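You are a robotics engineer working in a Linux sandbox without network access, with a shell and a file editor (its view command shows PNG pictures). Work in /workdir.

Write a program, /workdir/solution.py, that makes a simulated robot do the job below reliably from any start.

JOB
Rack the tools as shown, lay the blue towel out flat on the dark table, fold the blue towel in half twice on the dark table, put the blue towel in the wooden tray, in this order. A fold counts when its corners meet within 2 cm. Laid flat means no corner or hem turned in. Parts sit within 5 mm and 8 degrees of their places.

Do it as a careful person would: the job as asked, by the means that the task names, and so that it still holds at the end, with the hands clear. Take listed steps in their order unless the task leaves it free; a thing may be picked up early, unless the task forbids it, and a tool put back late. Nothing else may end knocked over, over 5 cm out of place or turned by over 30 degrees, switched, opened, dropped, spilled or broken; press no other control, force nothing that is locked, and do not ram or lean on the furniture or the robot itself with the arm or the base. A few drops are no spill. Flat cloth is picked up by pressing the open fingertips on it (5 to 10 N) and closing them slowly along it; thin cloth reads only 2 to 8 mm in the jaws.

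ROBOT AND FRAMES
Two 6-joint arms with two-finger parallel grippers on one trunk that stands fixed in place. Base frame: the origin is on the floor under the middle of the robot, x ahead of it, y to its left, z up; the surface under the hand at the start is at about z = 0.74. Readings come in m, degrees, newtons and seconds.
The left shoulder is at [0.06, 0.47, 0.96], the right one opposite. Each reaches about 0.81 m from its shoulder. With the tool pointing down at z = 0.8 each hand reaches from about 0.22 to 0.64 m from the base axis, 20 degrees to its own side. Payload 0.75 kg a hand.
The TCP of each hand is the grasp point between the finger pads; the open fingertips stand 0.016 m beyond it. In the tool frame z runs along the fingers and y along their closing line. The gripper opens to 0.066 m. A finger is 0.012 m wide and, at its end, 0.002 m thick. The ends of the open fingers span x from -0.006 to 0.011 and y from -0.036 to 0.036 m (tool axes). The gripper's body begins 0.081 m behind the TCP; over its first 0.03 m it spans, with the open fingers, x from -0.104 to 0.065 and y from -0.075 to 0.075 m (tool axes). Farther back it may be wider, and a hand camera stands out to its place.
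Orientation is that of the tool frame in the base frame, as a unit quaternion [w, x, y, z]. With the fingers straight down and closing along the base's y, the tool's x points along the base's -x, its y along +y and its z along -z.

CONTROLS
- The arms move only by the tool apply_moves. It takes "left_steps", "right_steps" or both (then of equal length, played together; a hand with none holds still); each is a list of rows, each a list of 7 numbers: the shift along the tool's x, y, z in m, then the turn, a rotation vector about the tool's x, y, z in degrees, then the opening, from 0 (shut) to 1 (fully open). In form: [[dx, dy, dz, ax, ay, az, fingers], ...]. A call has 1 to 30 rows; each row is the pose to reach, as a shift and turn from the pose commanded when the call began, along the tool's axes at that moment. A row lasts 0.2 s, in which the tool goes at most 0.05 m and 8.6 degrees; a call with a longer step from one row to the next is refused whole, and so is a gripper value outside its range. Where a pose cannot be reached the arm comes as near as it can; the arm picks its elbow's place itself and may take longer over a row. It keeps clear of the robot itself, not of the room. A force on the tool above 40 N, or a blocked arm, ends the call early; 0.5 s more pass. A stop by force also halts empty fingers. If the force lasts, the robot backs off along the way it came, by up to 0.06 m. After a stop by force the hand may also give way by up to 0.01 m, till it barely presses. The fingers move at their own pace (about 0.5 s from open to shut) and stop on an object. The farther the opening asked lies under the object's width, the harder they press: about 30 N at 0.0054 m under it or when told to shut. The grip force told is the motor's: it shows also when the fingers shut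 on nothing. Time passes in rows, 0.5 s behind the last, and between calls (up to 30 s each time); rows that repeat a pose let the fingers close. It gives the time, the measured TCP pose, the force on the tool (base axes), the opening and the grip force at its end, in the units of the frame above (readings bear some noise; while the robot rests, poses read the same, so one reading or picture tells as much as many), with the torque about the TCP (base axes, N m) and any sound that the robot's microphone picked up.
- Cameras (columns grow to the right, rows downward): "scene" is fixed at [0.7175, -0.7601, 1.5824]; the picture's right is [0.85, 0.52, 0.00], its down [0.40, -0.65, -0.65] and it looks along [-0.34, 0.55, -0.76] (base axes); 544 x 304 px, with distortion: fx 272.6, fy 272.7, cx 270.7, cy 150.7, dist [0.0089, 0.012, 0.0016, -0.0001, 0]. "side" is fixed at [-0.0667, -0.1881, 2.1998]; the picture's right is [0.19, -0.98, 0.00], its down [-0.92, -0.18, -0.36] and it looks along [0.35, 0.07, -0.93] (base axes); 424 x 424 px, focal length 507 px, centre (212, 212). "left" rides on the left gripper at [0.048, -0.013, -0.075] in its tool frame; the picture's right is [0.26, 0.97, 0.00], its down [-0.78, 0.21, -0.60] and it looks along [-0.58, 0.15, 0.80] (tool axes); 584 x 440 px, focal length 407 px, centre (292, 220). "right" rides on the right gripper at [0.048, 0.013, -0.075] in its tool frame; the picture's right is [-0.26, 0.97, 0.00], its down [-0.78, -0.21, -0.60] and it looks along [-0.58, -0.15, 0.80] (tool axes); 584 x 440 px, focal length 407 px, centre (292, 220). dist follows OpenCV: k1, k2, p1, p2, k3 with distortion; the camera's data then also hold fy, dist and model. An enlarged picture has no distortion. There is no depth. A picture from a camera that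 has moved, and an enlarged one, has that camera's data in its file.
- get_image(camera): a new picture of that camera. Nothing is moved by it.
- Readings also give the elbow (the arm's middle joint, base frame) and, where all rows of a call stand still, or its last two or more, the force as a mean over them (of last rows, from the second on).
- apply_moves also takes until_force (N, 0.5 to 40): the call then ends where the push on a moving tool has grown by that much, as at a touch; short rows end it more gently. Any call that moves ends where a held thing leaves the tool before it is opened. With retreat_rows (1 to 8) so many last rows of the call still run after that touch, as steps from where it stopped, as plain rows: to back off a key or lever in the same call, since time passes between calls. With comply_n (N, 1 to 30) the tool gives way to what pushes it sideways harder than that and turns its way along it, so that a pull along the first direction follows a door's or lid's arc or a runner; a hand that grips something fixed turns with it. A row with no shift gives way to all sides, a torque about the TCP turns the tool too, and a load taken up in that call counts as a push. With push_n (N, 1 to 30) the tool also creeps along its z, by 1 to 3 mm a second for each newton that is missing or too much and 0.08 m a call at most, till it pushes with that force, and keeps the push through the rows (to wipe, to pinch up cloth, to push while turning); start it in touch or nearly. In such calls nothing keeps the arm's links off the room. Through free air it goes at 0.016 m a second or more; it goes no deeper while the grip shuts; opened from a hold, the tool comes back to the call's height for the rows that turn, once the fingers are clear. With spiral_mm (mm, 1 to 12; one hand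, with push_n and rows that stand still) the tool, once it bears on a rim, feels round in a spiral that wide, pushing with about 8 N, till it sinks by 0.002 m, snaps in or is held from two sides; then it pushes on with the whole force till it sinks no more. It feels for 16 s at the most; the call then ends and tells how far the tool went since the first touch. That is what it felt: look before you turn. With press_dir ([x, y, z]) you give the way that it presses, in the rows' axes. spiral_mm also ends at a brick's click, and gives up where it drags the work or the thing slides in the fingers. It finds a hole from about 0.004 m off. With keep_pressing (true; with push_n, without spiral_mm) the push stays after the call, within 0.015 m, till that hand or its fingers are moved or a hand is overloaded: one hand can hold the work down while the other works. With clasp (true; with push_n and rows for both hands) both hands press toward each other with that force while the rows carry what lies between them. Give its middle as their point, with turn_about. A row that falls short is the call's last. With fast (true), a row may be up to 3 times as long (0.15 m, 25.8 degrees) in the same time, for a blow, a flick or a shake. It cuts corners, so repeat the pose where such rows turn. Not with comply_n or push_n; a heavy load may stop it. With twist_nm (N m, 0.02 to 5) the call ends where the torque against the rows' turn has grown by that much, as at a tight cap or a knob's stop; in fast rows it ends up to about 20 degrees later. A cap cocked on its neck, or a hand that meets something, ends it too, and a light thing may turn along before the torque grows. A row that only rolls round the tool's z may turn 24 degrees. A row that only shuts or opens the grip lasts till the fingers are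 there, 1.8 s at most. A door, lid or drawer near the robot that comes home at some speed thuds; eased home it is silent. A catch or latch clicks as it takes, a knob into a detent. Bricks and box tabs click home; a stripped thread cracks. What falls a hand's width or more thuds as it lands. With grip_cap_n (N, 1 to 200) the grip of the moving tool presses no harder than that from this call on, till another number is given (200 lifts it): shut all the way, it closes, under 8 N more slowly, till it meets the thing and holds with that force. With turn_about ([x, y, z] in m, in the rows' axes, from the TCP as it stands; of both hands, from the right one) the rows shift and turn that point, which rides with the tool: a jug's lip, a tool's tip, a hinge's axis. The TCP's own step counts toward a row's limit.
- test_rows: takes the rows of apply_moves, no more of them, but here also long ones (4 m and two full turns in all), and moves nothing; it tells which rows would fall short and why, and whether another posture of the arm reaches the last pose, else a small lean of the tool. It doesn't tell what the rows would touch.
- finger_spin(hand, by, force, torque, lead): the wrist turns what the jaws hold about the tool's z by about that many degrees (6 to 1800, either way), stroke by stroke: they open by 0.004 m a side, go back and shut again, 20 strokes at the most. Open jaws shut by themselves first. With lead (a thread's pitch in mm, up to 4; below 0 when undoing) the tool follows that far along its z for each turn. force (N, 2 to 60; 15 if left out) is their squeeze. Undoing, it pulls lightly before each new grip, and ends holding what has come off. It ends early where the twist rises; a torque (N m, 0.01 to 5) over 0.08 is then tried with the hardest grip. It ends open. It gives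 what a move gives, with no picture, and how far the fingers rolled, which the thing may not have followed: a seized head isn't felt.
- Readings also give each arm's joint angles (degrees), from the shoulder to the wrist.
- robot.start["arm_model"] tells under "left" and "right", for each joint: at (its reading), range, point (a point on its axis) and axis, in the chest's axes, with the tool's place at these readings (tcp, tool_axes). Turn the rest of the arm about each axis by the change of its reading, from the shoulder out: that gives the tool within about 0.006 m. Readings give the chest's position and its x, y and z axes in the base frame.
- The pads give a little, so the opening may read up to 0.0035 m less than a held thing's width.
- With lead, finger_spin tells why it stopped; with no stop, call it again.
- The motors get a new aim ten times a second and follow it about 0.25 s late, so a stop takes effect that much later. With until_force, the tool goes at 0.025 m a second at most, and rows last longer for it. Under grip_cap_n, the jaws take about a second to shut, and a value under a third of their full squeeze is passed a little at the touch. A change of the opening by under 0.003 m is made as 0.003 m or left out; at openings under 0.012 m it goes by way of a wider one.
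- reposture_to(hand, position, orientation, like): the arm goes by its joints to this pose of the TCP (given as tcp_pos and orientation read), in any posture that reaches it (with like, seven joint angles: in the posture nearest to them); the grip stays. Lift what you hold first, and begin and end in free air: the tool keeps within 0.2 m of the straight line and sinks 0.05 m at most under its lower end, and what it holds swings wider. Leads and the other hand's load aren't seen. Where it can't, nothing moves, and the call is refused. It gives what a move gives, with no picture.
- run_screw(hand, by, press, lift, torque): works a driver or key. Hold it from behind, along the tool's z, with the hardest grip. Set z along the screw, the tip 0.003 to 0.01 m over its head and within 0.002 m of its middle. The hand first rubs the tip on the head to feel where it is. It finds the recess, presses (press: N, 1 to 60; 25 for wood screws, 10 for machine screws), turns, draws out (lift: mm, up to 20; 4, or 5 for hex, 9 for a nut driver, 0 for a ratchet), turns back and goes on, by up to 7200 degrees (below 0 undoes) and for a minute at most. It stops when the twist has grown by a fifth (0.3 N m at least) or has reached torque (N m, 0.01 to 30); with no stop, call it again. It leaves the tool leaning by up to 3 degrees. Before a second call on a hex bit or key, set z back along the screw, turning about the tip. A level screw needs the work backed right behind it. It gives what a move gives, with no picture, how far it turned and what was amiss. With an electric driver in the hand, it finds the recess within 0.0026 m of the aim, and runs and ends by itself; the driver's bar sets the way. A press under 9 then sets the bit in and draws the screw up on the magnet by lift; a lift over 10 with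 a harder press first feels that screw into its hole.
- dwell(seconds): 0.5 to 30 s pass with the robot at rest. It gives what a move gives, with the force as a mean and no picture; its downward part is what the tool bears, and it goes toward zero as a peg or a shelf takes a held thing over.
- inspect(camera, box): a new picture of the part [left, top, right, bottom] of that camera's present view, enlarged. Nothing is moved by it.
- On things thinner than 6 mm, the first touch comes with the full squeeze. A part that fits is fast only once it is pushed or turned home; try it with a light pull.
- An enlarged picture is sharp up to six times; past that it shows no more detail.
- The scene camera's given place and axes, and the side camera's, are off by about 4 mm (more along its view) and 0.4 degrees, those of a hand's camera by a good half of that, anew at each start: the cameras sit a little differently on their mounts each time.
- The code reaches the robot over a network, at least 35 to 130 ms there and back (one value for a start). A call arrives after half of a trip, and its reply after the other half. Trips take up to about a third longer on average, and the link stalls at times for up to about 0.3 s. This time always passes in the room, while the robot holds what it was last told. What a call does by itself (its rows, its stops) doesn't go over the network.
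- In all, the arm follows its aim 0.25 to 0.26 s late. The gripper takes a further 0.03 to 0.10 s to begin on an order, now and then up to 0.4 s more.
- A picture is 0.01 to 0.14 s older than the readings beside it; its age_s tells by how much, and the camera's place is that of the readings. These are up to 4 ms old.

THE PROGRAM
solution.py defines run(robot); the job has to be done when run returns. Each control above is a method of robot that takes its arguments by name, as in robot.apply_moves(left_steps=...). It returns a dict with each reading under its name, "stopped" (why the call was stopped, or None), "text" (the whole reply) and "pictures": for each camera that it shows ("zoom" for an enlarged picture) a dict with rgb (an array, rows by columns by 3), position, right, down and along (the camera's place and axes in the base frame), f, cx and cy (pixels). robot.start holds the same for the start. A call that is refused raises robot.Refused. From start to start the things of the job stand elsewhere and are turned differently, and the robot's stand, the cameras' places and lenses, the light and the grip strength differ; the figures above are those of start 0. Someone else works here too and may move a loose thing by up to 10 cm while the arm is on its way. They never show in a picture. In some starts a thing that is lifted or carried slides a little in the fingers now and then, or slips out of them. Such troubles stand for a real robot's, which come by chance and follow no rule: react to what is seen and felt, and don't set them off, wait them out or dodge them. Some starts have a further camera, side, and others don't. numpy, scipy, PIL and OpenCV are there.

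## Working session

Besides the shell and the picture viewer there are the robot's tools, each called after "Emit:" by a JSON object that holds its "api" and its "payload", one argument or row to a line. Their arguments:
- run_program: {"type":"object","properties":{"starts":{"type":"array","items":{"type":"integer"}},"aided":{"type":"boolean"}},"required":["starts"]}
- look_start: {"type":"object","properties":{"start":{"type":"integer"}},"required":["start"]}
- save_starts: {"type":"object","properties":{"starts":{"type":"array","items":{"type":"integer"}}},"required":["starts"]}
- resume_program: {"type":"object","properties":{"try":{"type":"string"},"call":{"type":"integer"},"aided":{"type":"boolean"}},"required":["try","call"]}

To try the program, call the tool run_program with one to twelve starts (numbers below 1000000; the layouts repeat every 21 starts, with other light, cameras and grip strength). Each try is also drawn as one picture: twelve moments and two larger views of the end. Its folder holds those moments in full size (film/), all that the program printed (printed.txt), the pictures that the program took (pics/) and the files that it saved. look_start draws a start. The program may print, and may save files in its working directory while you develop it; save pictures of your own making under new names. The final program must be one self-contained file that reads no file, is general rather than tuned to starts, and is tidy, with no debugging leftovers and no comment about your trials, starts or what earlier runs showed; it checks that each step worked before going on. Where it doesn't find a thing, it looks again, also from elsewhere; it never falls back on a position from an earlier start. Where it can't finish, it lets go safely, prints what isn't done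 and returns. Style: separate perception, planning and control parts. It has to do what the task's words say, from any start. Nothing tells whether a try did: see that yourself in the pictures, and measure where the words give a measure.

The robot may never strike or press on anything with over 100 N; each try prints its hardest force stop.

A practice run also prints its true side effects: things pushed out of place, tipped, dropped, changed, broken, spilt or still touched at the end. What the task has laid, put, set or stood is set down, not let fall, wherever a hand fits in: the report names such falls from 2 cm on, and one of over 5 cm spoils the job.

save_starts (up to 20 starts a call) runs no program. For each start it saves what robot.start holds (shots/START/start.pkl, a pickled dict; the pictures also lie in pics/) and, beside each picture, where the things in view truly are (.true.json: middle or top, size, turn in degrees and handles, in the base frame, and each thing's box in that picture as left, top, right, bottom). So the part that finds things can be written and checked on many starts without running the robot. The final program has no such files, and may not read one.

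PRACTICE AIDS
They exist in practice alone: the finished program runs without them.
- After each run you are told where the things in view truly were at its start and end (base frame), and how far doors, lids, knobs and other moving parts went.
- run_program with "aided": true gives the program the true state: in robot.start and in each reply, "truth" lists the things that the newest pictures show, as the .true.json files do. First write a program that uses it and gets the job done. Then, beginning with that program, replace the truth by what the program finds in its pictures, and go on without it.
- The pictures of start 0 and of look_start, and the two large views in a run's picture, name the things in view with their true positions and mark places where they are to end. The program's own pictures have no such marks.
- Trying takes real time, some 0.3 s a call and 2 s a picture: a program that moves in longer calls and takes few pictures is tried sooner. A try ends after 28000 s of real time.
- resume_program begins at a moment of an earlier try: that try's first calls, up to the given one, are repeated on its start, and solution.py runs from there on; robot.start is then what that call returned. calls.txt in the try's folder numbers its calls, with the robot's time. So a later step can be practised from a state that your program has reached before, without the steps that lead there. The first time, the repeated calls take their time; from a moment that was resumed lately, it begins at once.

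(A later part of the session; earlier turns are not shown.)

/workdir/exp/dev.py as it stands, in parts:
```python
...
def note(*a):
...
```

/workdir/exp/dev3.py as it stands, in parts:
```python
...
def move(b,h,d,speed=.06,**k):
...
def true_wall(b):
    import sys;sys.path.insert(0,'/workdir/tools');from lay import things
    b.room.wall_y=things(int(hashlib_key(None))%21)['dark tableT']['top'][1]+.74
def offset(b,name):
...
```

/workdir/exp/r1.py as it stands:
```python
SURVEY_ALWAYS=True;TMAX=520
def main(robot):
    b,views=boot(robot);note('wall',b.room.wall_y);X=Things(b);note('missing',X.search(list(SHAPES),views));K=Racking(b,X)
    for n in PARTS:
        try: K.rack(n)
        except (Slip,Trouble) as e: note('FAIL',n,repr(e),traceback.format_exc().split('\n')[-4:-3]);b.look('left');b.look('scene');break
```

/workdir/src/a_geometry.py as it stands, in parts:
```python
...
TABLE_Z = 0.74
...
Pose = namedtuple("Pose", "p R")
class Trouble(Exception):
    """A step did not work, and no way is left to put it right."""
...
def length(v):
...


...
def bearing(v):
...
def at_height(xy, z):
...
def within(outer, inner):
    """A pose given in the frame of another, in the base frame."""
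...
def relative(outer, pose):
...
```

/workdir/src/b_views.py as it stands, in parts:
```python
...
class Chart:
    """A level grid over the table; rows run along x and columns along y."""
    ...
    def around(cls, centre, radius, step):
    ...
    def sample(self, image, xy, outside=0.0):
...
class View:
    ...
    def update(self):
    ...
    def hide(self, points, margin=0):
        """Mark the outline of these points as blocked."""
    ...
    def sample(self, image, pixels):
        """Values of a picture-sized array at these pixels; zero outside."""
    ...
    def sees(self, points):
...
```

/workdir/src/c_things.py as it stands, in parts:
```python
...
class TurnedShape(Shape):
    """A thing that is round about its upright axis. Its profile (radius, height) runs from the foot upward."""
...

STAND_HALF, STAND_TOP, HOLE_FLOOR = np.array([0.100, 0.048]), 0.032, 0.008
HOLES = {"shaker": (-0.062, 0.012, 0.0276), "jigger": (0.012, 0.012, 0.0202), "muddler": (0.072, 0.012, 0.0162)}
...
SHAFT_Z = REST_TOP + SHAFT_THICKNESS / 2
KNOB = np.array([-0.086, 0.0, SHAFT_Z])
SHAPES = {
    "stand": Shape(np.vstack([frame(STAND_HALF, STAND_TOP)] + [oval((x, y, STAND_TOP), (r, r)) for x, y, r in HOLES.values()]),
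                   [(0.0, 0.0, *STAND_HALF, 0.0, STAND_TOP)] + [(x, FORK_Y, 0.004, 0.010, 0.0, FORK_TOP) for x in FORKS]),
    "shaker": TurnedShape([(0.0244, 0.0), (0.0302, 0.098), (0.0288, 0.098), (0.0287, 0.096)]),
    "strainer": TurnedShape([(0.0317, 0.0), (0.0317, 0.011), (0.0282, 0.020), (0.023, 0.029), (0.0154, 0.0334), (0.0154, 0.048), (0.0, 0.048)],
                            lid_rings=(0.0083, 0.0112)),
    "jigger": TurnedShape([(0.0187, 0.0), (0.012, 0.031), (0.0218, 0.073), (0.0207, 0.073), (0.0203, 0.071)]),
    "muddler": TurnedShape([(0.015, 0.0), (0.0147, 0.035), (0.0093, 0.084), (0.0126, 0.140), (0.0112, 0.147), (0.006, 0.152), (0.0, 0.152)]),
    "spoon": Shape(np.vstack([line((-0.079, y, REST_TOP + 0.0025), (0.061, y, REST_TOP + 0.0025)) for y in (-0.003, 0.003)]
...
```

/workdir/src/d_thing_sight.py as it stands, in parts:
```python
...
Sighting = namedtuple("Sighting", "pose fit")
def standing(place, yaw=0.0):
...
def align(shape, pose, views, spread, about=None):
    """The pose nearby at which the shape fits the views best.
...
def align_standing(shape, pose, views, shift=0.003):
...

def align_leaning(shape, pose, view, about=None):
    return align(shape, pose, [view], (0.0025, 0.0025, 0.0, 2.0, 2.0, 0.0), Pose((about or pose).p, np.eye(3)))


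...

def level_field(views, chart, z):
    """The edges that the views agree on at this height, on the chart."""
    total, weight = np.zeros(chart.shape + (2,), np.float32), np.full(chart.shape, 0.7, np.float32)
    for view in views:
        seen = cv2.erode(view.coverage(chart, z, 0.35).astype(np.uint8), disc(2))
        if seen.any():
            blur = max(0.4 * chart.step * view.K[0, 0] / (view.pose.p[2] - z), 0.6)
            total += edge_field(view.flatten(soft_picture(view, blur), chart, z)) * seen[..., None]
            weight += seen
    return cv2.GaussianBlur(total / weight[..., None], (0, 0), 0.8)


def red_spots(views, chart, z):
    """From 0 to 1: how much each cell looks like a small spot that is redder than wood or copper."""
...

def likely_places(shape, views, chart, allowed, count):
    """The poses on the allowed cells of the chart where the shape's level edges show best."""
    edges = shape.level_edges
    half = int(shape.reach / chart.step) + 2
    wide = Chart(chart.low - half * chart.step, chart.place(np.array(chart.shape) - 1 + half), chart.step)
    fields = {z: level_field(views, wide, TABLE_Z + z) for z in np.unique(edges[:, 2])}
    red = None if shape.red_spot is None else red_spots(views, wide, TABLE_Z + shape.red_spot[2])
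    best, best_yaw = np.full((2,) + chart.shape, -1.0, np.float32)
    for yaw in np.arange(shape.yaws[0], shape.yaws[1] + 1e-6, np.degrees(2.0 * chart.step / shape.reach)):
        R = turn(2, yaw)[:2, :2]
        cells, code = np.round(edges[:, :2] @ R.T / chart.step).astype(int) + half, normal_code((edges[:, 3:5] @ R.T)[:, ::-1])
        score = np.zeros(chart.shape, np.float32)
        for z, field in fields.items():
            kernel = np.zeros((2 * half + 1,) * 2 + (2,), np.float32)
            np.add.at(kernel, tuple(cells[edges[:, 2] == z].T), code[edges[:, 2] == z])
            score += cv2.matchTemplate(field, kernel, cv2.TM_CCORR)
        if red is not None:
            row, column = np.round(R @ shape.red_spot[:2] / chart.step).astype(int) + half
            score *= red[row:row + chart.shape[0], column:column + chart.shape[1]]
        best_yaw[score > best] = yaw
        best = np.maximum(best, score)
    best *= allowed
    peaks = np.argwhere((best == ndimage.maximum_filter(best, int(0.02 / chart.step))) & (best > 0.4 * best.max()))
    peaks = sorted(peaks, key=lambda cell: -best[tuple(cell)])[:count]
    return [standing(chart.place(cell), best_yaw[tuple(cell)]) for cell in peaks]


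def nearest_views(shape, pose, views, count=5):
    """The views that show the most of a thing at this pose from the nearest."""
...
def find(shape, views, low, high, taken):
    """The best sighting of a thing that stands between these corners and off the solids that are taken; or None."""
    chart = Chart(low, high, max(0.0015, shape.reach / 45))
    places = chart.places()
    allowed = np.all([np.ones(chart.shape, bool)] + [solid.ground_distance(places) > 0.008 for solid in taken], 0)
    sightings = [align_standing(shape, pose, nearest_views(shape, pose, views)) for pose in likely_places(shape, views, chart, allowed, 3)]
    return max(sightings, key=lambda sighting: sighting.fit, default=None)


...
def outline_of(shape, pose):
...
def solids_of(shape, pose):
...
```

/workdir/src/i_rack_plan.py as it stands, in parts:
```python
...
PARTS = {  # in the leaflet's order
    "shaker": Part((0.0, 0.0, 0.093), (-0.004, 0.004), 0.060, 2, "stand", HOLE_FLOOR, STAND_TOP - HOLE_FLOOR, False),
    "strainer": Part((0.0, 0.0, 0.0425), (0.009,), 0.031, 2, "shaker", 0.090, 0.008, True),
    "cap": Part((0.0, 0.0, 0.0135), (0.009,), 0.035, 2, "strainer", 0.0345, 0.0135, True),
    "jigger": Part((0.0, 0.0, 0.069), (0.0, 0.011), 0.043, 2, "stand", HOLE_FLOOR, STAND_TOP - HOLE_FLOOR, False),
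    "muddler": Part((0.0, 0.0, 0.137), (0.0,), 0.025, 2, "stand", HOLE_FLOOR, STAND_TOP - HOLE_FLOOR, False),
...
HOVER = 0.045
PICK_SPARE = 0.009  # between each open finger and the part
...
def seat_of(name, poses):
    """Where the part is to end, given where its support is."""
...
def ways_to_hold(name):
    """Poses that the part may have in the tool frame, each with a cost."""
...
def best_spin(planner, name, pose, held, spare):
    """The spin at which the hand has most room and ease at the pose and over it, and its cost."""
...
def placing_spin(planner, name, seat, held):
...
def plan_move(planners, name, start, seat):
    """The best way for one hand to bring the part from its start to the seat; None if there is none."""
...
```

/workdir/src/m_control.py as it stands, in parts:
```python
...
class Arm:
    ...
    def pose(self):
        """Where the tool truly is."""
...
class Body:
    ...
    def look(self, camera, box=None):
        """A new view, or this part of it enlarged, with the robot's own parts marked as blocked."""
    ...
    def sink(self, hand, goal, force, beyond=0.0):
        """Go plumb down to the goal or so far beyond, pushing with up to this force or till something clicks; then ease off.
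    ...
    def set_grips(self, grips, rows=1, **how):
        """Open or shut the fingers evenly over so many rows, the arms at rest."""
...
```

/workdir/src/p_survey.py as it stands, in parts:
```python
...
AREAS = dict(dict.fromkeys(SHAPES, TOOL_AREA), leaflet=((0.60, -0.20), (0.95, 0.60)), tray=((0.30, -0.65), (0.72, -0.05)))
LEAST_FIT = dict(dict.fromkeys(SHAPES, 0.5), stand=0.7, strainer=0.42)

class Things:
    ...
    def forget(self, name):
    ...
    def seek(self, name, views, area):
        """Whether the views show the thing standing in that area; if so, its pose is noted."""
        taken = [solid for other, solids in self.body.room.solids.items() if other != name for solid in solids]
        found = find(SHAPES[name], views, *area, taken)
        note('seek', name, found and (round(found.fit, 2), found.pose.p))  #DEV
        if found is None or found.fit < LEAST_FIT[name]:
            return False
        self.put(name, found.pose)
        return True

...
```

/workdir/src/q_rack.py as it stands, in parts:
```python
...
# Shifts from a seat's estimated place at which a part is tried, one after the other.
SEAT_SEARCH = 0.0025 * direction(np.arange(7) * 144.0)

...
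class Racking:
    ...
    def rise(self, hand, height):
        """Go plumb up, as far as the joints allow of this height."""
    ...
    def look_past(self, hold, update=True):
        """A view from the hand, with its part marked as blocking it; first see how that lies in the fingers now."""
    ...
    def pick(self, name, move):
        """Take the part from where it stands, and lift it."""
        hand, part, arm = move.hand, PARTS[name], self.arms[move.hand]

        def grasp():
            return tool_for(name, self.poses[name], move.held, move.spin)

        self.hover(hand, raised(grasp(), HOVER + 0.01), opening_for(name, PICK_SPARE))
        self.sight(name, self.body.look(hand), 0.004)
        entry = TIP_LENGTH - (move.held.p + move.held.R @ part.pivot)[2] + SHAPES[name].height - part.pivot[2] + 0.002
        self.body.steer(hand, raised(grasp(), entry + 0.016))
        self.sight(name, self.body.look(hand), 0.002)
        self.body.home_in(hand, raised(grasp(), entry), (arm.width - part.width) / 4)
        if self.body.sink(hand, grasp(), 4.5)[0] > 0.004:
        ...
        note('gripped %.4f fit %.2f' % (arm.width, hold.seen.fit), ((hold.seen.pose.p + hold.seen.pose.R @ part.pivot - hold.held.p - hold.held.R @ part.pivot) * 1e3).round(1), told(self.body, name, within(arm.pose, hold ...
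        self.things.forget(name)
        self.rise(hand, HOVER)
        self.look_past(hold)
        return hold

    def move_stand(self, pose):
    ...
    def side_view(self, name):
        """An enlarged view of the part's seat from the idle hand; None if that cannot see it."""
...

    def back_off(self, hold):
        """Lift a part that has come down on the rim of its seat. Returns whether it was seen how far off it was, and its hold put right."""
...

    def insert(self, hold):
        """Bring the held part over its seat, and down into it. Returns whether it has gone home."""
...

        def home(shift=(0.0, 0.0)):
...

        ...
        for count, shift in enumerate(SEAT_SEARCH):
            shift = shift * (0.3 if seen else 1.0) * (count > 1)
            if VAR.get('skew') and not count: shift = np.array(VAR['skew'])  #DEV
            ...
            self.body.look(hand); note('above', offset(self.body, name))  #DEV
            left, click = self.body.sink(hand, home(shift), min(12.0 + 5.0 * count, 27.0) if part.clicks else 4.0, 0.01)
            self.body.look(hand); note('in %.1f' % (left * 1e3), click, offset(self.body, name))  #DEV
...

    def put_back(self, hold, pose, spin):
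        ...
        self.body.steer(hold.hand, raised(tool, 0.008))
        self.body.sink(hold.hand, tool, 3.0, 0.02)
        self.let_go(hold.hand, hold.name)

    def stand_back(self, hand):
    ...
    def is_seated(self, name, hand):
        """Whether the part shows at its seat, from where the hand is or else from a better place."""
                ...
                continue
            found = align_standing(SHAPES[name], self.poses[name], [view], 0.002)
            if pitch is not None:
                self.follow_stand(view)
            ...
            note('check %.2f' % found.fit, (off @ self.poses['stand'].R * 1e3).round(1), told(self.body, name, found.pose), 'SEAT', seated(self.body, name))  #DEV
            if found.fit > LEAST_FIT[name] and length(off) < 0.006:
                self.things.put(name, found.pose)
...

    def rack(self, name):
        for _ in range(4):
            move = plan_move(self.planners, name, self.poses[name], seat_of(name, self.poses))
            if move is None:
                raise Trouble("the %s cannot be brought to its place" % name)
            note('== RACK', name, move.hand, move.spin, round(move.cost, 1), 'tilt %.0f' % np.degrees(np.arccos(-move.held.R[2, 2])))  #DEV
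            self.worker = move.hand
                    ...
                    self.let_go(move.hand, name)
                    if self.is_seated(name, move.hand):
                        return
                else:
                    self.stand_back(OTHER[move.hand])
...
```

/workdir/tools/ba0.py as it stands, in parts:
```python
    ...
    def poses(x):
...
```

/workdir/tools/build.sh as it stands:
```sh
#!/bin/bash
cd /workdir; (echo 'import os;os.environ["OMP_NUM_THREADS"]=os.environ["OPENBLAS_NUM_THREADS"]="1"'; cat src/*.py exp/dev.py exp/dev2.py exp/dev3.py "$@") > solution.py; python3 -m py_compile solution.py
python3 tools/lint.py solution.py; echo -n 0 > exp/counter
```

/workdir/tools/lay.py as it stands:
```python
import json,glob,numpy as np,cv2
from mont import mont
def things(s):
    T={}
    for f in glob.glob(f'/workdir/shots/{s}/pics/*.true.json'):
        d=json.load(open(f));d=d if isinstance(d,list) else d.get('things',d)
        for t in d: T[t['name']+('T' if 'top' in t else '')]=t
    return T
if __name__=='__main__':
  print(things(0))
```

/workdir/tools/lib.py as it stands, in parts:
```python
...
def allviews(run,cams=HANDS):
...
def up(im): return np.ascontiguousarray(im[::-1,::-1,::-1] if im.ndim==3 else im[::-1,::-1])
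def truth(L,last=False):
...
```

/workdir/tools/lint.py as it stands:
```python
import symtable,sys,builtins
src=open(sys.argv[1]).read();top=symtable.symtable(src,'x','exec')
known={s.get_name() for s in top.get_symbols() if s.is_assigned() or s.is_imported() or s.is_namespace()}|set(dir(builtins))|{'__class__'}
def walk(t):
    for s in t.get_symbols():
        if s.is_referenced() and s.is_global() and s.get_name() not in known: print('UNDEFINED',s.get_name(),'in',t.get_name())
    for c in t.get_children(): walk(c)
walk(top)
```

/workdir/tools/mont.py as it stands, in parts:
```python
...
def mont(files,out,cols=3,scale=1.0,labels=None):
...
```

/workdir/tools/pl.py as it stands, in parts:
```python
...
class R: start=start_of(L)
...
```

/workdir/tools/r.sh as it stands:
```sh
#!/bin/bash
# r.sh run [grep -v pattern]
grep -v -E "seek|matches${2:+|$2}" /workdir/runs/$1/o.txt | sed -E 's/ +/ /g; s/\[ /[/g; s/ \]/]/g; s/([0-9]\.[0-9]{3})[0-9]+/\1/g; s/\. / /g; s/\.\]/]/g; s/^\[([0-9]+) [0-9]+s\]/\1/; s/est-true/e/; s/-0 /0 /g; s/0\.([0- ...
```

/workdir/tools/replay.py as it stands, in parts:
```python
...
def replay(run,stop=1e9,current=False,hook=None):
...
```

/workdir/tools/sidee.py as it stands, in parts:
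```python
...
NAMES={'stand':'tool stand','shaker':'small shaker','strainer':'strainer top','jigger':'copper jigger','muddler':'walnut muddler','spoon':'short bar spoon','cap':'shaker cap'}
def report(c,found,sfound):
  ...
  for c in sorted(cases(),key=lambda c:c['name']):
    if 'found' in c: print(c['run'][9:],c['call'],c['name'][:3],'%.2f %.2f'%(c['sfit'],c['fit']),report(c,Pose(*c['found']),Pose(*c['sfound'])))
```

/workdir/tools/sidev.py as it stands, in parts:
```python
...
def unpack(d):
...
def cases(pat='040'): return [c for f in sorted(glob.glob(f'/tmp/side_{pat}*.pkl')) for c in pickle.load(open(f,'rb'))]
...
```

```bash
cd /workdir; sed -i 's|s/0\\.(\[0-9\])/.\\1/g|s/\\b0\\.([0-9])/.\\1/g|' tools/r.sh; cat tools/r.sh | tail -1; for s in 4 6 18; do W=260 tools/r.sh 040_start$s | tail -12 | grep -v miss; echo; done; W=200 tools/r.sh 040_start11 | sed -n '/RACK strainer/,/RACK cap/p' | head -42;  W=200 tools/r.sh 040_start13 | sed -n '/RACK muddler/,+6p' | head
```

```text
grep -v -E "seek|matches${2:+|$2}" /workdir/runs/$1/o.txt | sed -E 's/ +/ /g; s/\[ /[/g; s/ \]/]/g; s/([0-9]\.[0-9]{3})[0-9]+/\1/g; s/\. / /g; s/\.\]/]/g; s/^\[([0-9]+) [0-9]+s\]/\1/; s/est-true/e/; s/-0 /0 /g; s/\b0\.([0-9])/.\1/g' | cut -c1-${W:-150}
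400 in .5 False [.1 .4] foot .748 tilt 1
403 check .85 [-.9 .7 0] e [2.1 -2.7 0] tilt .0/0 SEAT [-.2 1.3] foot .748 tilt 0
403 skew None
403 FAIL spoon Trouble('the spoon cannot be brought to its place') [' File "solution.py", line 2007, in rack']

147 in 1.6 False [-8 0] foot .869 tilt 30/1
150 check .61 [-6.3 0 0] e [4.6 -.8 -6.1] tilt .0/31 SEAT [-8.4 -5] foot .869 tilt 31
152 stand 1.57 147 [0 0 0] e [1.8 -2.6 .5] tilt .0/0
152 check .49 [-2.2 0 0] e [7.9 -3.3 -6.1] tilt .0/31 SEAT [-8.4 -5] foot .869 tilt 31
154 stand 1.27 142 [-1.5 -.7 0] e [.3 -3.3 .5] tilt .0/0
154 check .59 [-5.2 3.1 0] e [5.2 -.4 -6.1] tilt .0/31 SEAT [-8.4 -5] foot .869 tilt 31
182 FAIL cap Trouble('the cap is not found') [' File "solution.py", line 2024, in rack']

328 in 21.3 False [-1.6 4] foot .768 tilt 7
331 SIDE 1.04 1.05 shift [.3 -.5 0] off [-.2 -.5 24] was [2.4 .8 21.2] lean [-2.922 -3.609] TRUE [-.7 2.8] tilt 8
368 FAIL muddler Trouble('the muddler is not found') [' File "solution.py", line 2024, in rack']

63 == RACK strainer left -37.5 1.2 tilt 24
65 sight strainer .54 [.134 .324 0]
67 sight strainer .65 [-.094 -.022 0]
68 miss [.1 .6 -.1] [.1 0 -.1] F [1 0 1] 
69 miss [.2 .7 2.2] [.1 -.1 -.1] F [1 -1 2] 
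70 miss [-1.1 0 15.5] [.1 -.1 .1] F [1 -1 2] push 0
71 miss [-.5 -.3 9.3] [0 0 0] F [-4 4 1] push 0
72 miss [.2 -.4 4.3] [0 .1 0] F [-5 5 2] push 0
73 miss [.4 -1 1.7] [-.3 0 0] F [1 -1 2] push 1
74 miss [-.3 -.3 .3] [-.3 0 0] F [1 -1 1] push 1
77 gripped .029 fit .57 [-.1 0 -1.7] e [3.9 5.4 -0] tilt .0/1
79 held .57 .53 .54
80 ! {'stopped': 'stopped in row 6 (left hand): the held thing left the tool; the commanded pose is now the measured one'}
80 SLIP ~~~~~~~~~~~~~~~^^^^^^^^^^^^^^^^^^^^^^ .0 {'name': 'strainer top', 'centre': [.552, .089, .764], 'size': [.065, .065, .048], 'yaw': -108.0, 'tilt': 0, 'foot_top_z': [.74, .788]}
85 == RACK strainer left -37.5 1.2 tilt 24
87 sight strainer .65 [.033 .622 0]
89 sight strainer .65 [.201 -.042 0]
90 miss [.5 .1 .2] [.2 .1 -.1] F [2 -2 2] 
91 miss [.9 -.2 .5] [-.1 -.1 -.1] F [2 -1 2] 
92 miss [-.1 .5 13.2] [-.1 -.1 -.1] F [1 -1 2] push 0
93 miss [.5 -.1 8] [-.2 -.2 0] F [-3 3 1] push 0
94 miss [.2 -1.1 3] [.1 -.1 .1] F [-7 5 1] push 0
95 miss [-1.8 -.4 -.5] [.1 .2 -0] F [1 -2 2] push 0
98 gripped .028 fit .51 [-.7 0 -.3] e [4 4.6 0] tilt .0/0
99 ! {'stopped': 'stopped in row 7 (left hand): the held thing left the tool; the commanded pose is now the measured one'}
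99 SLIP ~~~~~~~~~~~~~~~^^^^^^^^^^^^^^^^^^^^^^ .0 {'name': 'strainer top', 'centre': [.562, .1, .764], 'size': [.065, .065, .048], 'yaw': -113.0, 'tilt': 0, 'foot_top_z': [.74, .788]}
104 == RACK strainer left -37.5 1.2 tilt 24
106 sight strainer .68 [-.178 .486 0]
108 sight strainer .62 [.265 -.077 0]
109 miss [-.1 .1 1.5] [-.3 -.1 .5] F [1 -1 2] 
110 miss [-1.8 -.1 -1.2] [-.1 .5 .2] F [-6 4 2] 
111 miss [1.7 -1.1 14.2] [-.1 -.5 -.1] F [-1 1 1] push 1
112 miss [.3 .1 8.7] [.3 0 -0] F [0 0 2] push 0
113 miss [-.2 -.9 4.5] [0 0 -.4] F [0 -1 1] push 1
114 miss [-.7 .8 -1.1] [.3 .3 .1] F [-2 1 1] push 0
117 gripped .028 fit .52 [-2.3 0 1.2] e [2.6 5.5 0] tilt .0/0
119 held .52 .49 .55
121 held .52 .38 .53 [.2 0 1.2] [0 3.2 0] e [-.4 5.9 -.4] tilt 4.3/1
121 stand .86 18 [.2 -.4 0] e [3.3 4.9 .5] tilt .0/0
123 stand .00 2 [0 0 0] e [3.3 4.9 .5] tilt .0/0
124 miss [.3 -1.8 .6] [.1 0 -.2] F [9 -2 -3] 
125 miss [-2.6 -.1 -2.7] [0 .1 0] F [2 0 0] 
249 == RACK muddler left -97.5 3.5 tilt 48
253 sight muddler .46 [-.908 1.899 0]
253 SLIP ~~~~~~~~~~^^^^^^^^^^^^^^^^^^^^^^^^^^^^^^^^^^^ .042 {'name': 'walnut muddler', 'centre': [.423, .222, .816], 'size': [.03, .03, .152], 'yaw': 30.0, 'tilt': 0, 'foot_top_z': [.74, .892]}
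257 == RACK muddler left -97.5 3.5 tilt 48
259 sight muddler .59 [-.200 1.216 0]
261 sight muddler .65 [-.065 -.33 0]
262 miss [.2 -.5 .2] [.2 -.1 -.2] F [1 0 2] 
```

```bash
cd /workdir; python3 - <<'E'
def sub(f,a,b,n=1):
    s=open(f).read();assert s.count(a)>=1,(f,a);open(f,'w').write(s.replace(a,b,n))
sub('src/c_things.py','''STAND_HALF, STAND_TOP,''','''class Slice:
    """What lies between two heights of a shape."""

    def __init__(self, shape, low, high):
        self.shape, self.low, self.high, self.yaws = shape, low, high, shape.yaws

    def contour(self, eye):
        edges = self.shape.contour(eye)
        return edges[(self.low <= edges[:, 2]) & (edges[:, 2] <= self.high)]


STAND_HALF, STAND_TOP,''')
s=open('src/d_thing_sight.py').read()
a=s.index('def align_leaning');b=s.index('def level_field(')
s=s[:a]+'''def align_end(shape, pose, view, top):
    """Where the top or the foot of a standing thing shows in a close view, which may itself be some millimetres off."""
    end = Slice(shape, shape.height - 0.04, shape.height) if top else Slice(shape, 0.0, 0.022)
    return align_standing(end, align(end, pose, [view], (0.004, 0.004, 0.0, 0.0, 0.0, 0.0)).pose, [view], 0.001)


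'''+s[b:]
open('src/d_thing_sight.py','w').write(s)
E
cd tools; cat > /tmp/t.py <<'E'
import sys;sys.path.insert(0,'/workdir/tools')
from sidee import *
for c in sorted(cases(),key=lambda c:c['name']):
    n=c['name'];t=c['T'][NAMES[n]]
    if 'found' not in c or t['tilt']>3: continue
    sup=PARTS[n].support
    S=align_end(SHAPES[sup],Pose(*c['sguess']),unpack(c['clear']),True)
    g=Pose(*c['guess']);F=align_end(SHAPES[n],Pose(g.p,np.eye(3)),unpack(c['touch']),False)
    print(c['run'][9:],c['call'],n[:3],'%.2f %.2f'%(S.fit,F.fit),report(c,F.pose,S.pose)[:-8])
E
python3 /tmp/t.py
```

```text
11 191 cap 0.47 0.45 along  -3.0 lat   1.4 elev 21 d 0.49 foot 0.885 tilt 3
12 173 cap 0.60 0.38 along  -0.3 lat   2.3 elev 20 d 0.39 foot 0.885 tilt 2
13 179 cap 0.61 0.30 along  -2.7 lat  -0.3 elev 19 d 0.30 foot 0.885 tilt 2
20 152 cap 0.63 0.47 along   1.9 lat   1.3 elev 20 d 0.51 foot 0.885 tilt 3
9 170 cap 0.62 0.43 along  -4.7 lat   0.8 elev 20 d 0.39 foot 0.883 tilt 3
11 241 jig 0.88 0.65 along   0.8 lat  -0.2 elev 25 d 0.40 foot 0.772 tilt 0
11 254 jig 0.93 0.66 along  -1.7 lat   0.1 elev 26 d 0.39 foot 0.770 tilt 3
12 227 jig 0.82 0.89 along  -0.6 lat   0.9 elev 34 d 0.39 foot 0.772 tilt 2
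13 226 jig 0.87 0.71 along  -0.1 lat  -0.9 elev 29 d 0.26 foot 0.772 tilt 2
18 186 jig 0.88 0.79 along  -0.4 lat  -0.2 elev 24 d 0.50 foot 0.772 tilt 1
20 206 jig 0.73 0.71 along  -0.4 lat   0.4 elev 25 d 0.39 foot 0.771 tilt 1
20 219 jig 0.73 0.81 along  -1.9 lat   0.3 elev 25 d 0.39 foot 0.770 tilt 2
20 230 jig 0.73 0.86 along  -0.2 lat   0.3 elev 25 d 0.40 foot 0.771 tilt 1
4 213 jig 1.00 0.56 along  -1.1 lat   0.5 elev 20 d 0.49 foot 0.771 tilt 2
4 226 jig 0.98 0.56 along   0.5 lat   0.9 elev 20 d 0.49 foot 0.771 tilt 2
4 241 jig 0.95 0.63 along  -1.9 lat   2.6 elev 20 d 0.49 foot 0.771 tilt 3
4 254 jig 1.02 0.58 along  -1.4 lat   0.9 elev 20 d 0.49 foot 0.771 tilt 1
4 333 jig 0.98 0.51 along   0.5 lat   0.2 elev 20 d 0.49 foot 0.771 tilt 1
11 305 mud 0.89 0.72 along   3.6 lat   0.5 elev 25 d 0.32 foot 0.772 tilt 0
11 322 mud 0.94 0.80 along   0.4 lat   0.2 elev 26 d 0.31 foot 0.771 tilt 1
12 281 mud 0.79 0.88 along   2.2 lat   1.8 elev 35 d 0.31 foot 0.771 tilt 1
13 287 mud 1.08 0.77 along   2.6 lat   1.1 elev 33 d 0.31 foot 0.772 tilt 1
18 240 mud 1.15 0.79 along   2.8 lat  -1.2 elev 29 d 0.50 foot 0.772 tilt 1
20 280 mud 0.61 0.68 along   2.2 lat   3.5 elev 25 d 0.32 foot 0.771 tilt 1
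12 63 sha 1.00 0.65 along   0.5 lat   0.8 elev 24 d 0.39 foot 0.772 tilt 0
9 60 sha 1.03 0.75 along   2.8 lat  -0.0 elev 29 d 0.39 foot 0.771 tilt 1
11 135 str 0.86 0.60 along  -2.3 lat   1.5 elev 20 d 0.38 foot 0.846 tilt 1
12 119 str 0.81 0.76 along   0.7 lat   0.4 elev 25 d 0.39 foot 0.846 tilt 0
13 100 str 0.81 0.70 along  -3.3 lat   0.2 elev 29 d 0.25 foot 0.846 tilt 1
13 117 str 1.02 0.65 along  -2.0 lat  -0.1 elev 28 d 0.26 foot 0.846 tilt 1
13 132 str 0.89 0.53 along   2.3 lat  -0.1 elev 28 d 0.25 foot 0.846 tilt 2
20 97 str 0.80 0.49 along  -1.4 lat  -0.7 elev 25 d 0.49 foot 0.844 tilt 2
4 114 str 0.64 0.45 along  -1.7 lat  -0.0 elev 20 d 0.38 foot 0.845 tilt 1
4 129 str 0.66 0.45 along  -2.9 lat  -2.0 elev 20 d 0.38 foot 0.845 tilt 1
6 94 str 0.94 0.52 along  -1.1 lat  -1.5 elev 20 d 0.50 foot 0.844 tilt 2
9 115 str 0.88 0.70 along   0.9 lat  -0.9 elev 24 d 0.40 foot 0.845 tilt 1
```

```bash
cd /workdir/tools; cat pl.py; cat > /tmp/t2.py <<'E'
import sys;sys.path.insert(0,'/workdir/tools')
from replay import *
G,F=replay('040_start4',404)
globals().update(G)
K=F['main']['K'];b=K.body;pl=b.planners['left'];print(b.room.wall_y)
for n,p in K.poses.items(): print(n,p.p.round(3),round(bearing(p.R[:,0])))
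seat=seat_of('spoon',K.poses)
for held,cost in ways_to_hold('spoon'):
    a=placing_spin(pl,'spoon',seat,held);c=best_spin(pl,'spoon',K.poses['spoon'],held,PICK_SPARE)
    print(held.R[0].round(1),held.R[2].round(2),'place %.0f %.1f'%a,'pick %.0f %.1f'%c)
E
python3 /tmp/t2.py
```

```text
from det import *
from fake import *
L,M,V=allviews('033_start2')
class R: start=start_of(L)
LEAF={0:(.742,.242,-87),1:(.824,.369,-101),2:(.844,.204,-90),3:(.829,.329,-91),4:(.851,.39,-84),5:(.831,.361,-87),6:(.804,.252,-88),7:(.857,.196,-96),8:(.83,.352,-81),9:(.843,.16,-97),10:(.829,.253,-87),11:(.831,.234,-82),15:(.836,.308,-84),18:(.796,.251,-103),20:(.871,.263,-90)}
def scene(s):
    T=things(s);T.update(things(s+21) if s<19 else {});b=Body(R);t=T['dark tableT'];b.room.wall_y=t['top'][1]+.73
    P={n:standing(T[k]['centre'],T[k]['yaw']) for n,k in NAMES.items() if k in T}
    if s in LEAF: P['leaflet']=standing(LEAF[s][:2],LEAF[s][2])
    for n,p in P.items(): b.room.solids[n]=solids_of(SHAPES[n],p)
    return b,P
def put(arm,q,grip): arm.command=q;arm.read=arm.model.forward(q);arm.angles=list(np.insert(q,2,0));arm.grip=arm.width=grip
if __name__=='__main__':
  for s in [int(a) for a in sys.argv[1:]] or range(21):
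    b,P=scene(s);o=[]
    m=b.models['right'];put(b.arms['right'],m.inverse(m.looking_at((.38,-.48,TABLE_Z),85.,10.,.42)),.066)
    for n in PARTS:
        seat=seat_of(n,P);m=plan_move(b.planners,n,P[n],seat)
        if m:
            pl=b.planners[m.hand];ps=placing_spin(pl,n,seat,m.held)[0];tp,ts=[tool_for(n,p,m.held,sp) for p,sp in((P[n],m.spin),(seat,ps))];I=pl.model.inverse;w=''
            def go(q,op):
                global w
                try: p=pl.route(q,.02,opening=op);c=pl.clearance(p,sag=SAG,opening=op);pass
                except Trouble: w+=' NOWAY(%.0f,%.0f)'%tuple(1e3*pl.clearance(np.array([pl.arm.command,q]),sag=SAG,opening=op))
            go(I(raised(tp,HOVER+.01)),.066);put(pl.arm,I(raised(tp,HOVER+.01)),PARTS[n].width);b.room.solids.pop(n);pl.load=load_of(n,m.held)
            go(I(raised(ts,PARTS[n].depth+.035)),PARTS[n].width);pl.load=np.zeros((0,4));put(pl.arm,I(raised(ts,HOVER+.02)),opening_for(n,.006))
            o.append('%s%s y%.0f t%.0f b%.0f g%.0f c%.1f'%(n[:2],'*'*(m.hand=='right'),1e3*(m.held.p+m.held.R@PARTS[n].pivot)[2],np.degrees(np.arcsin(-m.held.R[0,2])),pl.model.bend(I(raised(ts,HOVER))),1e3*pl.clearance(I(ts),opening_for(n,.004),below(n),True,False),m.cost)+w+(' lean %d,%d'%(m.spin,ps) if n=='spoon' else ''))
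        else: o.append(n+' NONE')
        P[n]=seat;b.room.solids[n]=solids_of(SHAPES[n],seat)
    print(s,'|'.join(o))
0.754
stand [0.584 0.439 0.74 ] 71
leaflet [0.85  0.388 0.74 ] -83
tray [ 0.371 -0.271  0.74 ] 91
spoon [0.53  0.452 0.74 ] -110
shaker [0.554 0.383 0.748] 71
strainer [0.554 0.384 0.838] 71
cap [0.554 0.384 0.872] 71
jigger [0.579 0.455 0.748] 71
muddler [0.596 0.51  0.748] 71
[-0.9  0.   0.4] [-0.41  0.   -0.91] place 0 16687.6 pick 15 26801.8
[ 0.9 -0.   0.4] [ 0.41 -0.   -0.91] place 15 21296.1 pick 15 11709.1
[-1.   0.   0.3] [-0.31  0.   -0.95] place 0 8313.1 pick 15 23840.1
[ 1.  -0.   0.3] [ 0.31 -0.   -0.95] place 15 11603.5 pick 15 11679.2
[-1.   0.   0.2] [-0.21  0.   -0.98] place -3 4.4 pick 15 16303.2
[ 1.  -0.   0.2] [ 0.21 -0.   -0.98] place 12 3827.1 pick 15 11642.1
[-1.   0.   0.1] [-0.1   0.   -0.99] place 0 4.1 pick 15 11581.7
[ 1.  -0.   0.1] [ 0.1  -0.   -0.99] place 3 3.6 pick 3 11567.3
[-1.  0.  0.] [ 0.  0. -1.] place 0 3.7 pick 15 11576.4
[ 1. -0.  0.] [ 0.  0. -1.] place 0 3.8 pick 15 11547.9
[-1.   0.  -0.1] [ 0.1   0.   -0.99] place 3 4.1 pick 6 11722.9
[ 1.  -0.  -0.1] [-0.1   0.   -0.99] place 0 4.1 pick 15 11715.9
[-1.   0.  -0.2] [ 0.21  0.   -0.98] place 12 3827.0 pick 9 11904.0
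[ 1.  -0.  -0.2] [-0.21  0.   -0.98] place -3 4.5 pick 15 16303.3
[-1.   0.  -0.3] [ 0.31  0.   -0.95] place 15 11603.4 pick 12 12122.1
[ 1.  -0.  -0.3] [-0.31  0.   -0.95] place 0 8313.3 pick 15 23840.3
[-0.9  0.  -0.4] [ 0.41  0.   -0.91] place 15 21296.0 pick 15 12461.8
[ 0.9 -0.  -0.4] [-0.41  0.   -0.91] place 0 16687.8 pick 15 26802.2
[-0.9  0.  -0.5] [ 0.5   0.   -0.87] place 15 27217.9 pick 6 14920.2
[ 0.9 -0.  -0.5] [-0.5   0.   -0.87] place 12 19034.5 pick 15 28509.5
[-0.8  0.  -0.6] [ 0.59  0.   -0.81] place 0 25877.7 pick 3 19935.3
[ 0.8 -0.  -0.6] [-0.59  0.   -0.81] place 0 21044.8 pick 15 27079.1
[-0.7  0.  -0.7] [ 0.67  0.   -0.74] place 15 26440.3 pick 3 23385.6
[ 0.7 -0.  -0.7] [-0.67  0.   -0.74] place 0 23655.2 pick 15 29264.6
[-0.7  0.  -0.7] [ 0.74  0.   -0.67] place 0 26442.2 pick 6 21192.1
[ 0.7 -0.  -0.7] [-0.74  0.   -0.67] place 15 24578.2 pick 15 28013.4
[-0.6  0.  -0.8] [ 0.81  0.   -0.59] place 15 22879.0 pick 3 23211.8
[ 0.6 -0.  -0.8] [-0.81  0.   -0.59] place -15 20351.2 pick 3 24312.0
```

```bash
cd /workdir; grep -h "seek spoon" runs/040_*/o.txt runs/039_*/o.txt runs/038_*/o.txt | cut -c1-100; cat tools/det.py | head -50
```

```text
[27 26s] seek spoon (np.float64(0.88), array([0.3095, 0.1382, 0.74  ]))
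[27 27s] seek spoon (np.float64(0.72), array([0.2923, 0.1806, 0.74  ]))
[27 26s] seek spoon (np.float64(0.9), array([0.3235, 0.174 , 0.74  ]))
[27 25s] seek spoon (np.float64(0.8), array([0.3118, 0.2669, 0.74  ]))
[27 26s] seek spoon (np.float64(0.83), array([0.2941, 0.3211, 0.74  ]))
[27 25s] seek spoon (np.float64(0.42), array([0.5297, 0.4538, 0.74  ]))
[29 50s] seek spoon (np.float64(0.27), array([0.495 , 0.5085, 0.74  ]))
[29 50s] seek spoon (np.float64(0.39), array([0.5306, 0.4491, 0.74  ]))
[31 56s] seek spoon (np.float64(0.61), array([0.5301, 0.4519, 0.74  ]))
[27 26s] seek spoon (np.float64(0.84), array([0.295 , 0.3481, 0.74  ]))
[27 27s] seek spoon (np.float64(0.81), array([0.2893, 0.2057, 0.74  ]))
[27 26s] seek spoon (np.float64(0.87), array([0.3095, 0.1382, 0.74  ]))
[27 27s] seek spoon (np.float64(0.72), array([0.2923, 0.1805, 0.74  ]))
[27 26s] seek spoon (np.float64(0.89), array([0.3234, 0.1741, 0.74  ]))
[27 25s] seek spoon (np.float64(0.82), array([0.3046, 0.3182, 0.74  ]))
[27 26s] seek spoon (np.float64(0.8), array([0.2979, 0.2472, 0.74  ]))
[27 28s] seek spoon (np.float64(0.84), array([0.3023, 0.3035, 0.74  ]))
[27 27s] seek spoon (np.float64(0.87), array([0.2932, 0.3189, 0.74  ]))
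[27 27s] seek spoon (np.float64(0.81), array([0.2894, 0.2057, 0.74  ]))
[27 26s] seek spoon (np.float64(0.87), array([0.3095, 0.1382, 0.74  ]))
[27 27s] seek spoon (np.float64(0.69), array([0.2922, 0.1805, 0.74  ]))
[27 26s] seek spoon (np.float64(0.9), array([0.3236, 0.1739, 0.74  ]))
[27 25s] seek spoon (np.float64(0.84), array([0.3045, 0.3181, 0.74  ]))
[27 25s] seek spoon (np.float64(0.82), array([0.3118, 0.2668, 0.74  ]))
[27 26s] seek spoon (np.float64(0.79), array([0.2979, 0.2473, 0.74  ]))
[27 28s] seek spoon (np.float64(0.83), array([0.3023, 0.3036, 0.74  ]))
[27 25s] seek spoon (np.float64(0.42), array([0.5305, 0.4535, 0.74  ]))
[29 52s] seek spoon (np.float64(0.28), array([0.4873, 0.5315, 0.74  ]))
[29 52s] seek spoon (np.float64(0.38), array([0.5313, 0.4492, 0.74  ]))
[31 60s] seek spoon (np.float64(0.61), array([0.5307, 0.4517, 0.74  ]))
[27 27s] seek spoon (np.float64(0.86), array([0.2931, 0.3187, 0.74  ]))
[27 27s] seek spoon (np.float64(0.81), array([0.2894, 0.2057, 0.74  ]))
from lib import *
from lay import things
import time
NAMES={'stand':'tool stand','shaker':'small shaker','strainer':'strainer top','jigger':'copper jigger','muddler':'walnut muddler','spoon':'short bar spoon','cap':'shaker cap','tray':'wooden tray','leaflet':'leaflet'}
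if __name__=='__main__':
  cv2.setNumThreads(1)
  for run in sys.argv[1:]:
    L,M,V=allviews(run);T=things(int(run.split('start')[1])%21);T.update(truth(L));vs=[v for k,v in V.items() if k<=21];taken=[];t=time.time();o=[]
    for n,sh in SHAPES.items():
        low,high=((.3,-.65),(.7,-.1)) if n=='tray' else ((.6,-.1),(.95,.6)) if n=='leaflet' else ((.26,-.15),(.72,.68))
        s=find(sh,vs,low,high,taken)
        if s is None: o.append(n+' NONE');continue
        taken+=solids_of(sh,s.pose);tt=T.get(NAMES[n],dict(centre=[0,0],yaw=0));e=(s.pose.p[:2]-tt['centre'][:2])*1e3
        o.append('%s %.2f %.0f,%.0f'%(n[:4],s.fit,*e)+(' %.1f'%((bearing(s.pose.R[:,0])-tt['yaw']+sh.yaws/2)%sh.period-sh.period/2) if sh.period else '')+'!!'*int(length(e)>12))
    print(run[9:],' | '.join(o),'%.0fs'%(time.time()-t),flush=True)
```

```bash
cd /workdir/tools; cat > /tmp/t.py <<'E'
import sys;sys.path.insert(0,'/workdir/tools')
from lib import *
L,M,V=allviews('040_start4');vs=[v for k,v in V.items() if k<=31];T=truth(L);t=T['short bar spoon'];P=standing(np.array(t['centre'][:2])+[.002,-.003],t['yaw']);sh=SHAPES['spoon']
ims=[];lab=[]
for v in nearest_views(sh,P,vs,6):
    f=align_standing(sh,P,[v]);print(v.call,round(f.fit,2),f.pose.p,v.sees(outline_of(sh,P)).mean(),v.sees(P.p+P.R@KNOB));ims.append(up(v.rgb));lab.append(str(v.call))
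ch=Chart.around(P.p,.12,.002);r=red_spots(vs,ch,TABLE_Z+SHAFT_Z);print(r.max(),ch.sample(r,(P.p+P.R@KNOB)[None]))
mont(ims,'/workdir/view/a.png',3,.7,lab)
E
rm -f ../view/a.png; python3 /tmp/t.py
```

```text
14 0.38 [0.2938 0.3097 0.74  ] 0.9069767441860465 True
23 0.5 [0.2937 0.3084 0.74  ] 1.0 True
26 0.38 [0.294  0.3083 0.74  ] 1.0 True
29 0.61 [0.2927 0.3109 0.74  ] 0.7829457364341085 True
8 0.17 [0.294  0.3081 0.74  ] 0.6511627906976745 False
5 0.4 [0.2935 0.31   0.74  ] 0.3643410852713178 False
0.82740265 [0.4526]
```

View /workdir/view/a.png

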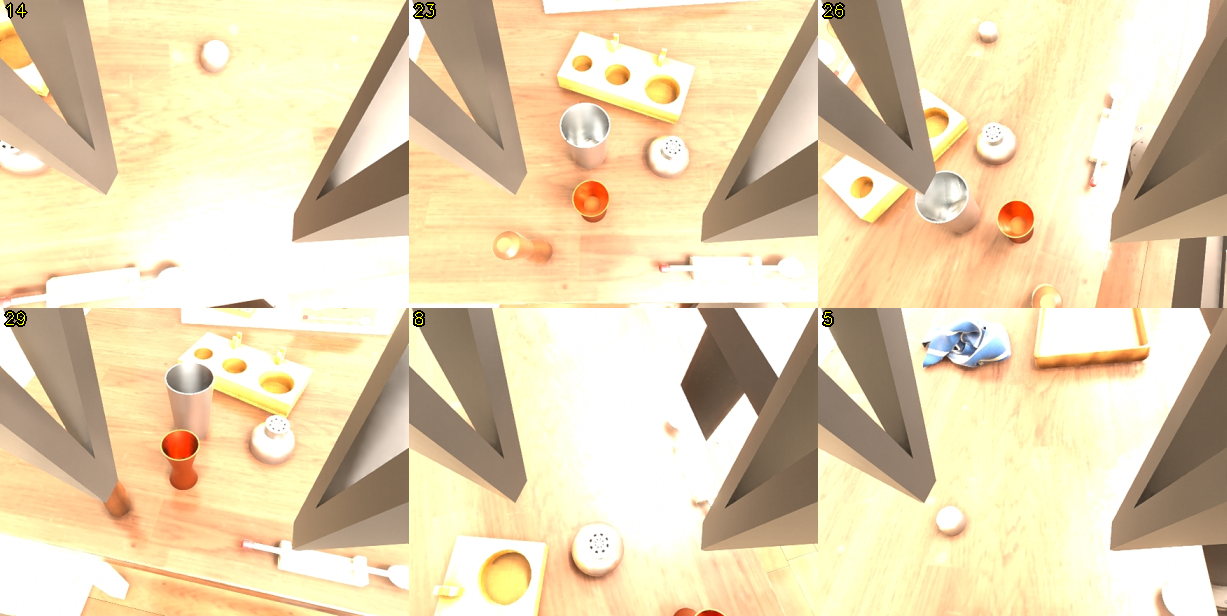

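```bash
cd /workdir; python3 - <<'E'
def sub(f,a,b,n=1):
    s=open(f).read();assert s.count(a)>=1,(f,a);open(f,'w').write(s.replace(a,b,n))
sub('src/d_thing_sight.py','''    return max(sightings, key=lambda sighting: sighting.fit, default=None)
''','''    if shape.red_spot is not None:
        sightings = [Sighting(pose, fit * redness(views, pose.p + pose.R @ shape.red_spot)) for pose, fit in sightings]
    return max(sightings, key=lambda sighting: sighting.fit, default=None)
''')
sub('src/d_thing_sight.py','''def likely_places(''','''def redness(views, point):
    """From 0 to 1: how plainly a red spot shows at the point."""
    chart = Chart.around(point, 0.03, 0.002)
    return min(red_spots(views, chart, point[2])[13:-13, 13:-13].max() / 0.35, 1.0)


def likely_places(''')
sub('src/p_survey.py','stand=0.7, strainer=0.42)','stand=0.7, strainer=0.42, spoon=0.28)')
sub('src/c_things.py','TurnedShape([(0.015, 0.0), (0.0147','TurnedShape([(0.0141, 0.0009), (0.015, 0.003), (0.0147')
s=open('src/q_rack.py').read()
a=s.index('    def back_off(self');b=s.index('    def insert(self')
s=s[:a]+'''    def back_off(self, hold, on_rim):
        """Lift a part that does not go in. Returns whether it was seen how far off it stood, and its hold put right by that."""
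        name, arm, part = hold.name, self.arms[hold.hand], PARTS[hold.name]
        tool, touching = arm.pose, on_rim and part.free_axis == 2 and self.side_view(name)
        seat = seat_of(name, self.poses)
        self.rise(hold.hand, seat.p[2] + part.depth + 0.033 - within(tool, hold.held).p[2])
        self.look_past(hold)
        if not touching:
            return False
        clear = self.side_view(name)
        clear.hide(outline_of(hold.shape, within(arm.pose, hold.held)), 6)
        support = align_end(SHAPES[part.support], self.poses[part.support], clear, top=True)
        skew = seat_of(name, {part.support: support.pose}).p - seat.p
        expected = within(tool, hold.held)
        foot = align_end(hold.shape, Pose(at_height(expected.p + skew, seat.p[2] + part.depth), expected.R), touching, top=False)
        note('SIDE %.2f %.2f' % (support.fit, foot.fit), 'skew', (skew * 1e3).round(1), 'off', ((foot.pose.p - skew - seat.p) * 1e3).round(1), 'was', ((expected.p - seat.p) * 1e3).round(1))  #DEV
        if min(support.fit, foot.fit) < 0.28:
            return False
        hold.held = relative(tool, Pose(foot.pose.p - skew, expected.R))
        return True

'''+s[b:]
a=s.index("            left, click = self.body.sink(hand, home(shift)");b=s.index('        return False\n\n    def put_back')
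s=s[:a]+'''            left, click = self.body.sink(hand, home(shift), 4.0 + 3.0 * count * part.clicks, 0.01)
            if part.clicks and not click and left < 0.6 * part.depth:
                left, click = self.body.sink(hand, home(shift), min(18.0 + 5.0 * count, 28.0), 0.008)
            self.body.look(hand); note('in %.1f' % (left * 1e3), click, offset(self.body, name))  #DEV
            if click or (not part.clicks and left < 0.45 * min(part.depth, 0.011)):
                return True
            seen = self.back_off(hold, abs(left - part.depth) < 0.005)
'''+s[b:]
s=s.replace('np.arange(7) * 144.0','np.arange(6) * 144.0').replace("shift * (0.3 if seen else 1.0) * (count > 1)","shift * (0.3 if seen else 1.0) * (count > seen)")
s=s.replace('''        self.body.sink(hold.hand, tool, 3.0, 0.02)
''','''        self.body.sink(hold.hand, tool, 3.0, 0.02)
        self.body.set_grips({hold.hand: PARTS[hold.name].width + 0.003}, 4)
''')
s=s.replace('''            move = plan_move(self.planners, name, self.poses[name], seat_of(name, self.poses))
            if move is None:
                raise Trouble("the %s cannot be brought to its place" % name)
''','''            move = plan_move(self.planners, name, self.poses[name], seat_of(name, self.poses))
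            if move is None:
                raise Trouble("the %s cannot be brought to its place" % name)
''')
s=s.replace('''            found = align_standing(SHAPES[name], self.poses[name], [view], 0.002)
''','''            shown = Slice(SHAPES[name], TABLE_Z + STAND_TOP - self.poses[name].p[2], 1.0)
            found = align_standing(shown, self.poses[name], [view], 0.002)
''')
s=s.replace("if found.fit > LEAST_FIT[name] and length(off) < 0.006:","if found.fit > 0.8 * LEAST_FIT[name] and length(off) < 0.006:")
s=s.replace('''        self.things.forget(name)
        self.rise(hand, HOVER)
''','''        self.things.forget(name)
        if name == "spoon":
            self.body.room.solids["spoon rest"] = solids_of(SPOON_REST, hold.origin)
        self.rise(hand, HOVER)
''')
open('src/q_rack.py','w').write(s)
E
python3 - <<'E'
import sys;sys.path.insert(0,'/workdir/tools')
from lay import things
import numpy as np
for i in (0,4,9): 
    T=things(i);T.update(things(i+21));print(T.get('spoon rest'),T.get('short bar spoon'))
E
```

```text
{'name': 'spoon rest', 'centre': [0.296, 0.274, 0.748], 'size': [0.09, 0.028, 0.016], 'yaw': -87.0, 'tilt': 0, 'foot_top_z': [0.74, 0.756], 'box': [497, 27, 584, 89]} {'name': 'short bar spoon', 'centre': [0.296, 0.269, 0.757], 'size': [0.187, 0.023, 0.011], 'yaw': -87.0, 'tilt': 0, 'foot_top_z': [0.751, 0.762], 'box': [446, 17, 584, 73]}
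{'name': 'spoon rest', 'centre': [0.292, 0.315, 0.748], 'size': [0.09, 0.028, 0.016], 'yaw': -90.0, 'tilt': 0, 'foot_top_z': [0.74, 0.756], 'box': [415, 15, 524, 76]} {'name': 'short bar spoon', 'centre': [0.292, 0.31, 0.757], 'size': [0.187, 0.023, 0.011], 'yaw': -90.0, 'tilt': 0, 'foot_top_z': [0.751, 0.762], 'box': [367, 6, 563, 80]}
{'name': 'spoon rest', 'centre': [0.295, 0.209, 0.748], 'size': [0.09, 0.028, 0.016], 'yaw': -82.0, 'tilt': 0, 'foot_top_z': [0.74, 0.756], 'box': [458, 0, 584, 59]} {'name': 'short bar spoon', 'centre': [0.296, 0.205, 0.757], 'size': [0.187, 0.023, 0.011], 'yaw': -82.0, 'tilt': 0, 'foot_top_z': [0.751, 0.762], 'box': [395, 0, 584, 40]}
```

```bash
cd /workdir; python3 - <<'E'
def sub(f,a,b,n=1):
    s=open(f).read();assert s.count(a)>=1,(f,a);open(f,'w').write(s.replace(a,b,n))
sub('src/q_rack.py','''        if name == "spoon":
            self.body.room.solids["spoon rest"] = solids_of(SPOON_REST, hold.origin)
''','')
sub('src/q_rack.py','''                    if self.is_seated(name, move.hand):
                        return
''','''                    if self.is_seated(name, move.hand):
                        return hold.origin
''')
sub('src/q_rack.py','''    def rack(self, name):
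''','''    def rack(self, name):
        """Bring the part to its seat. Returns the pose that it was taken from."""
''')
E
tools/build.sh exp/r1.py
```

```text
(no output)
```

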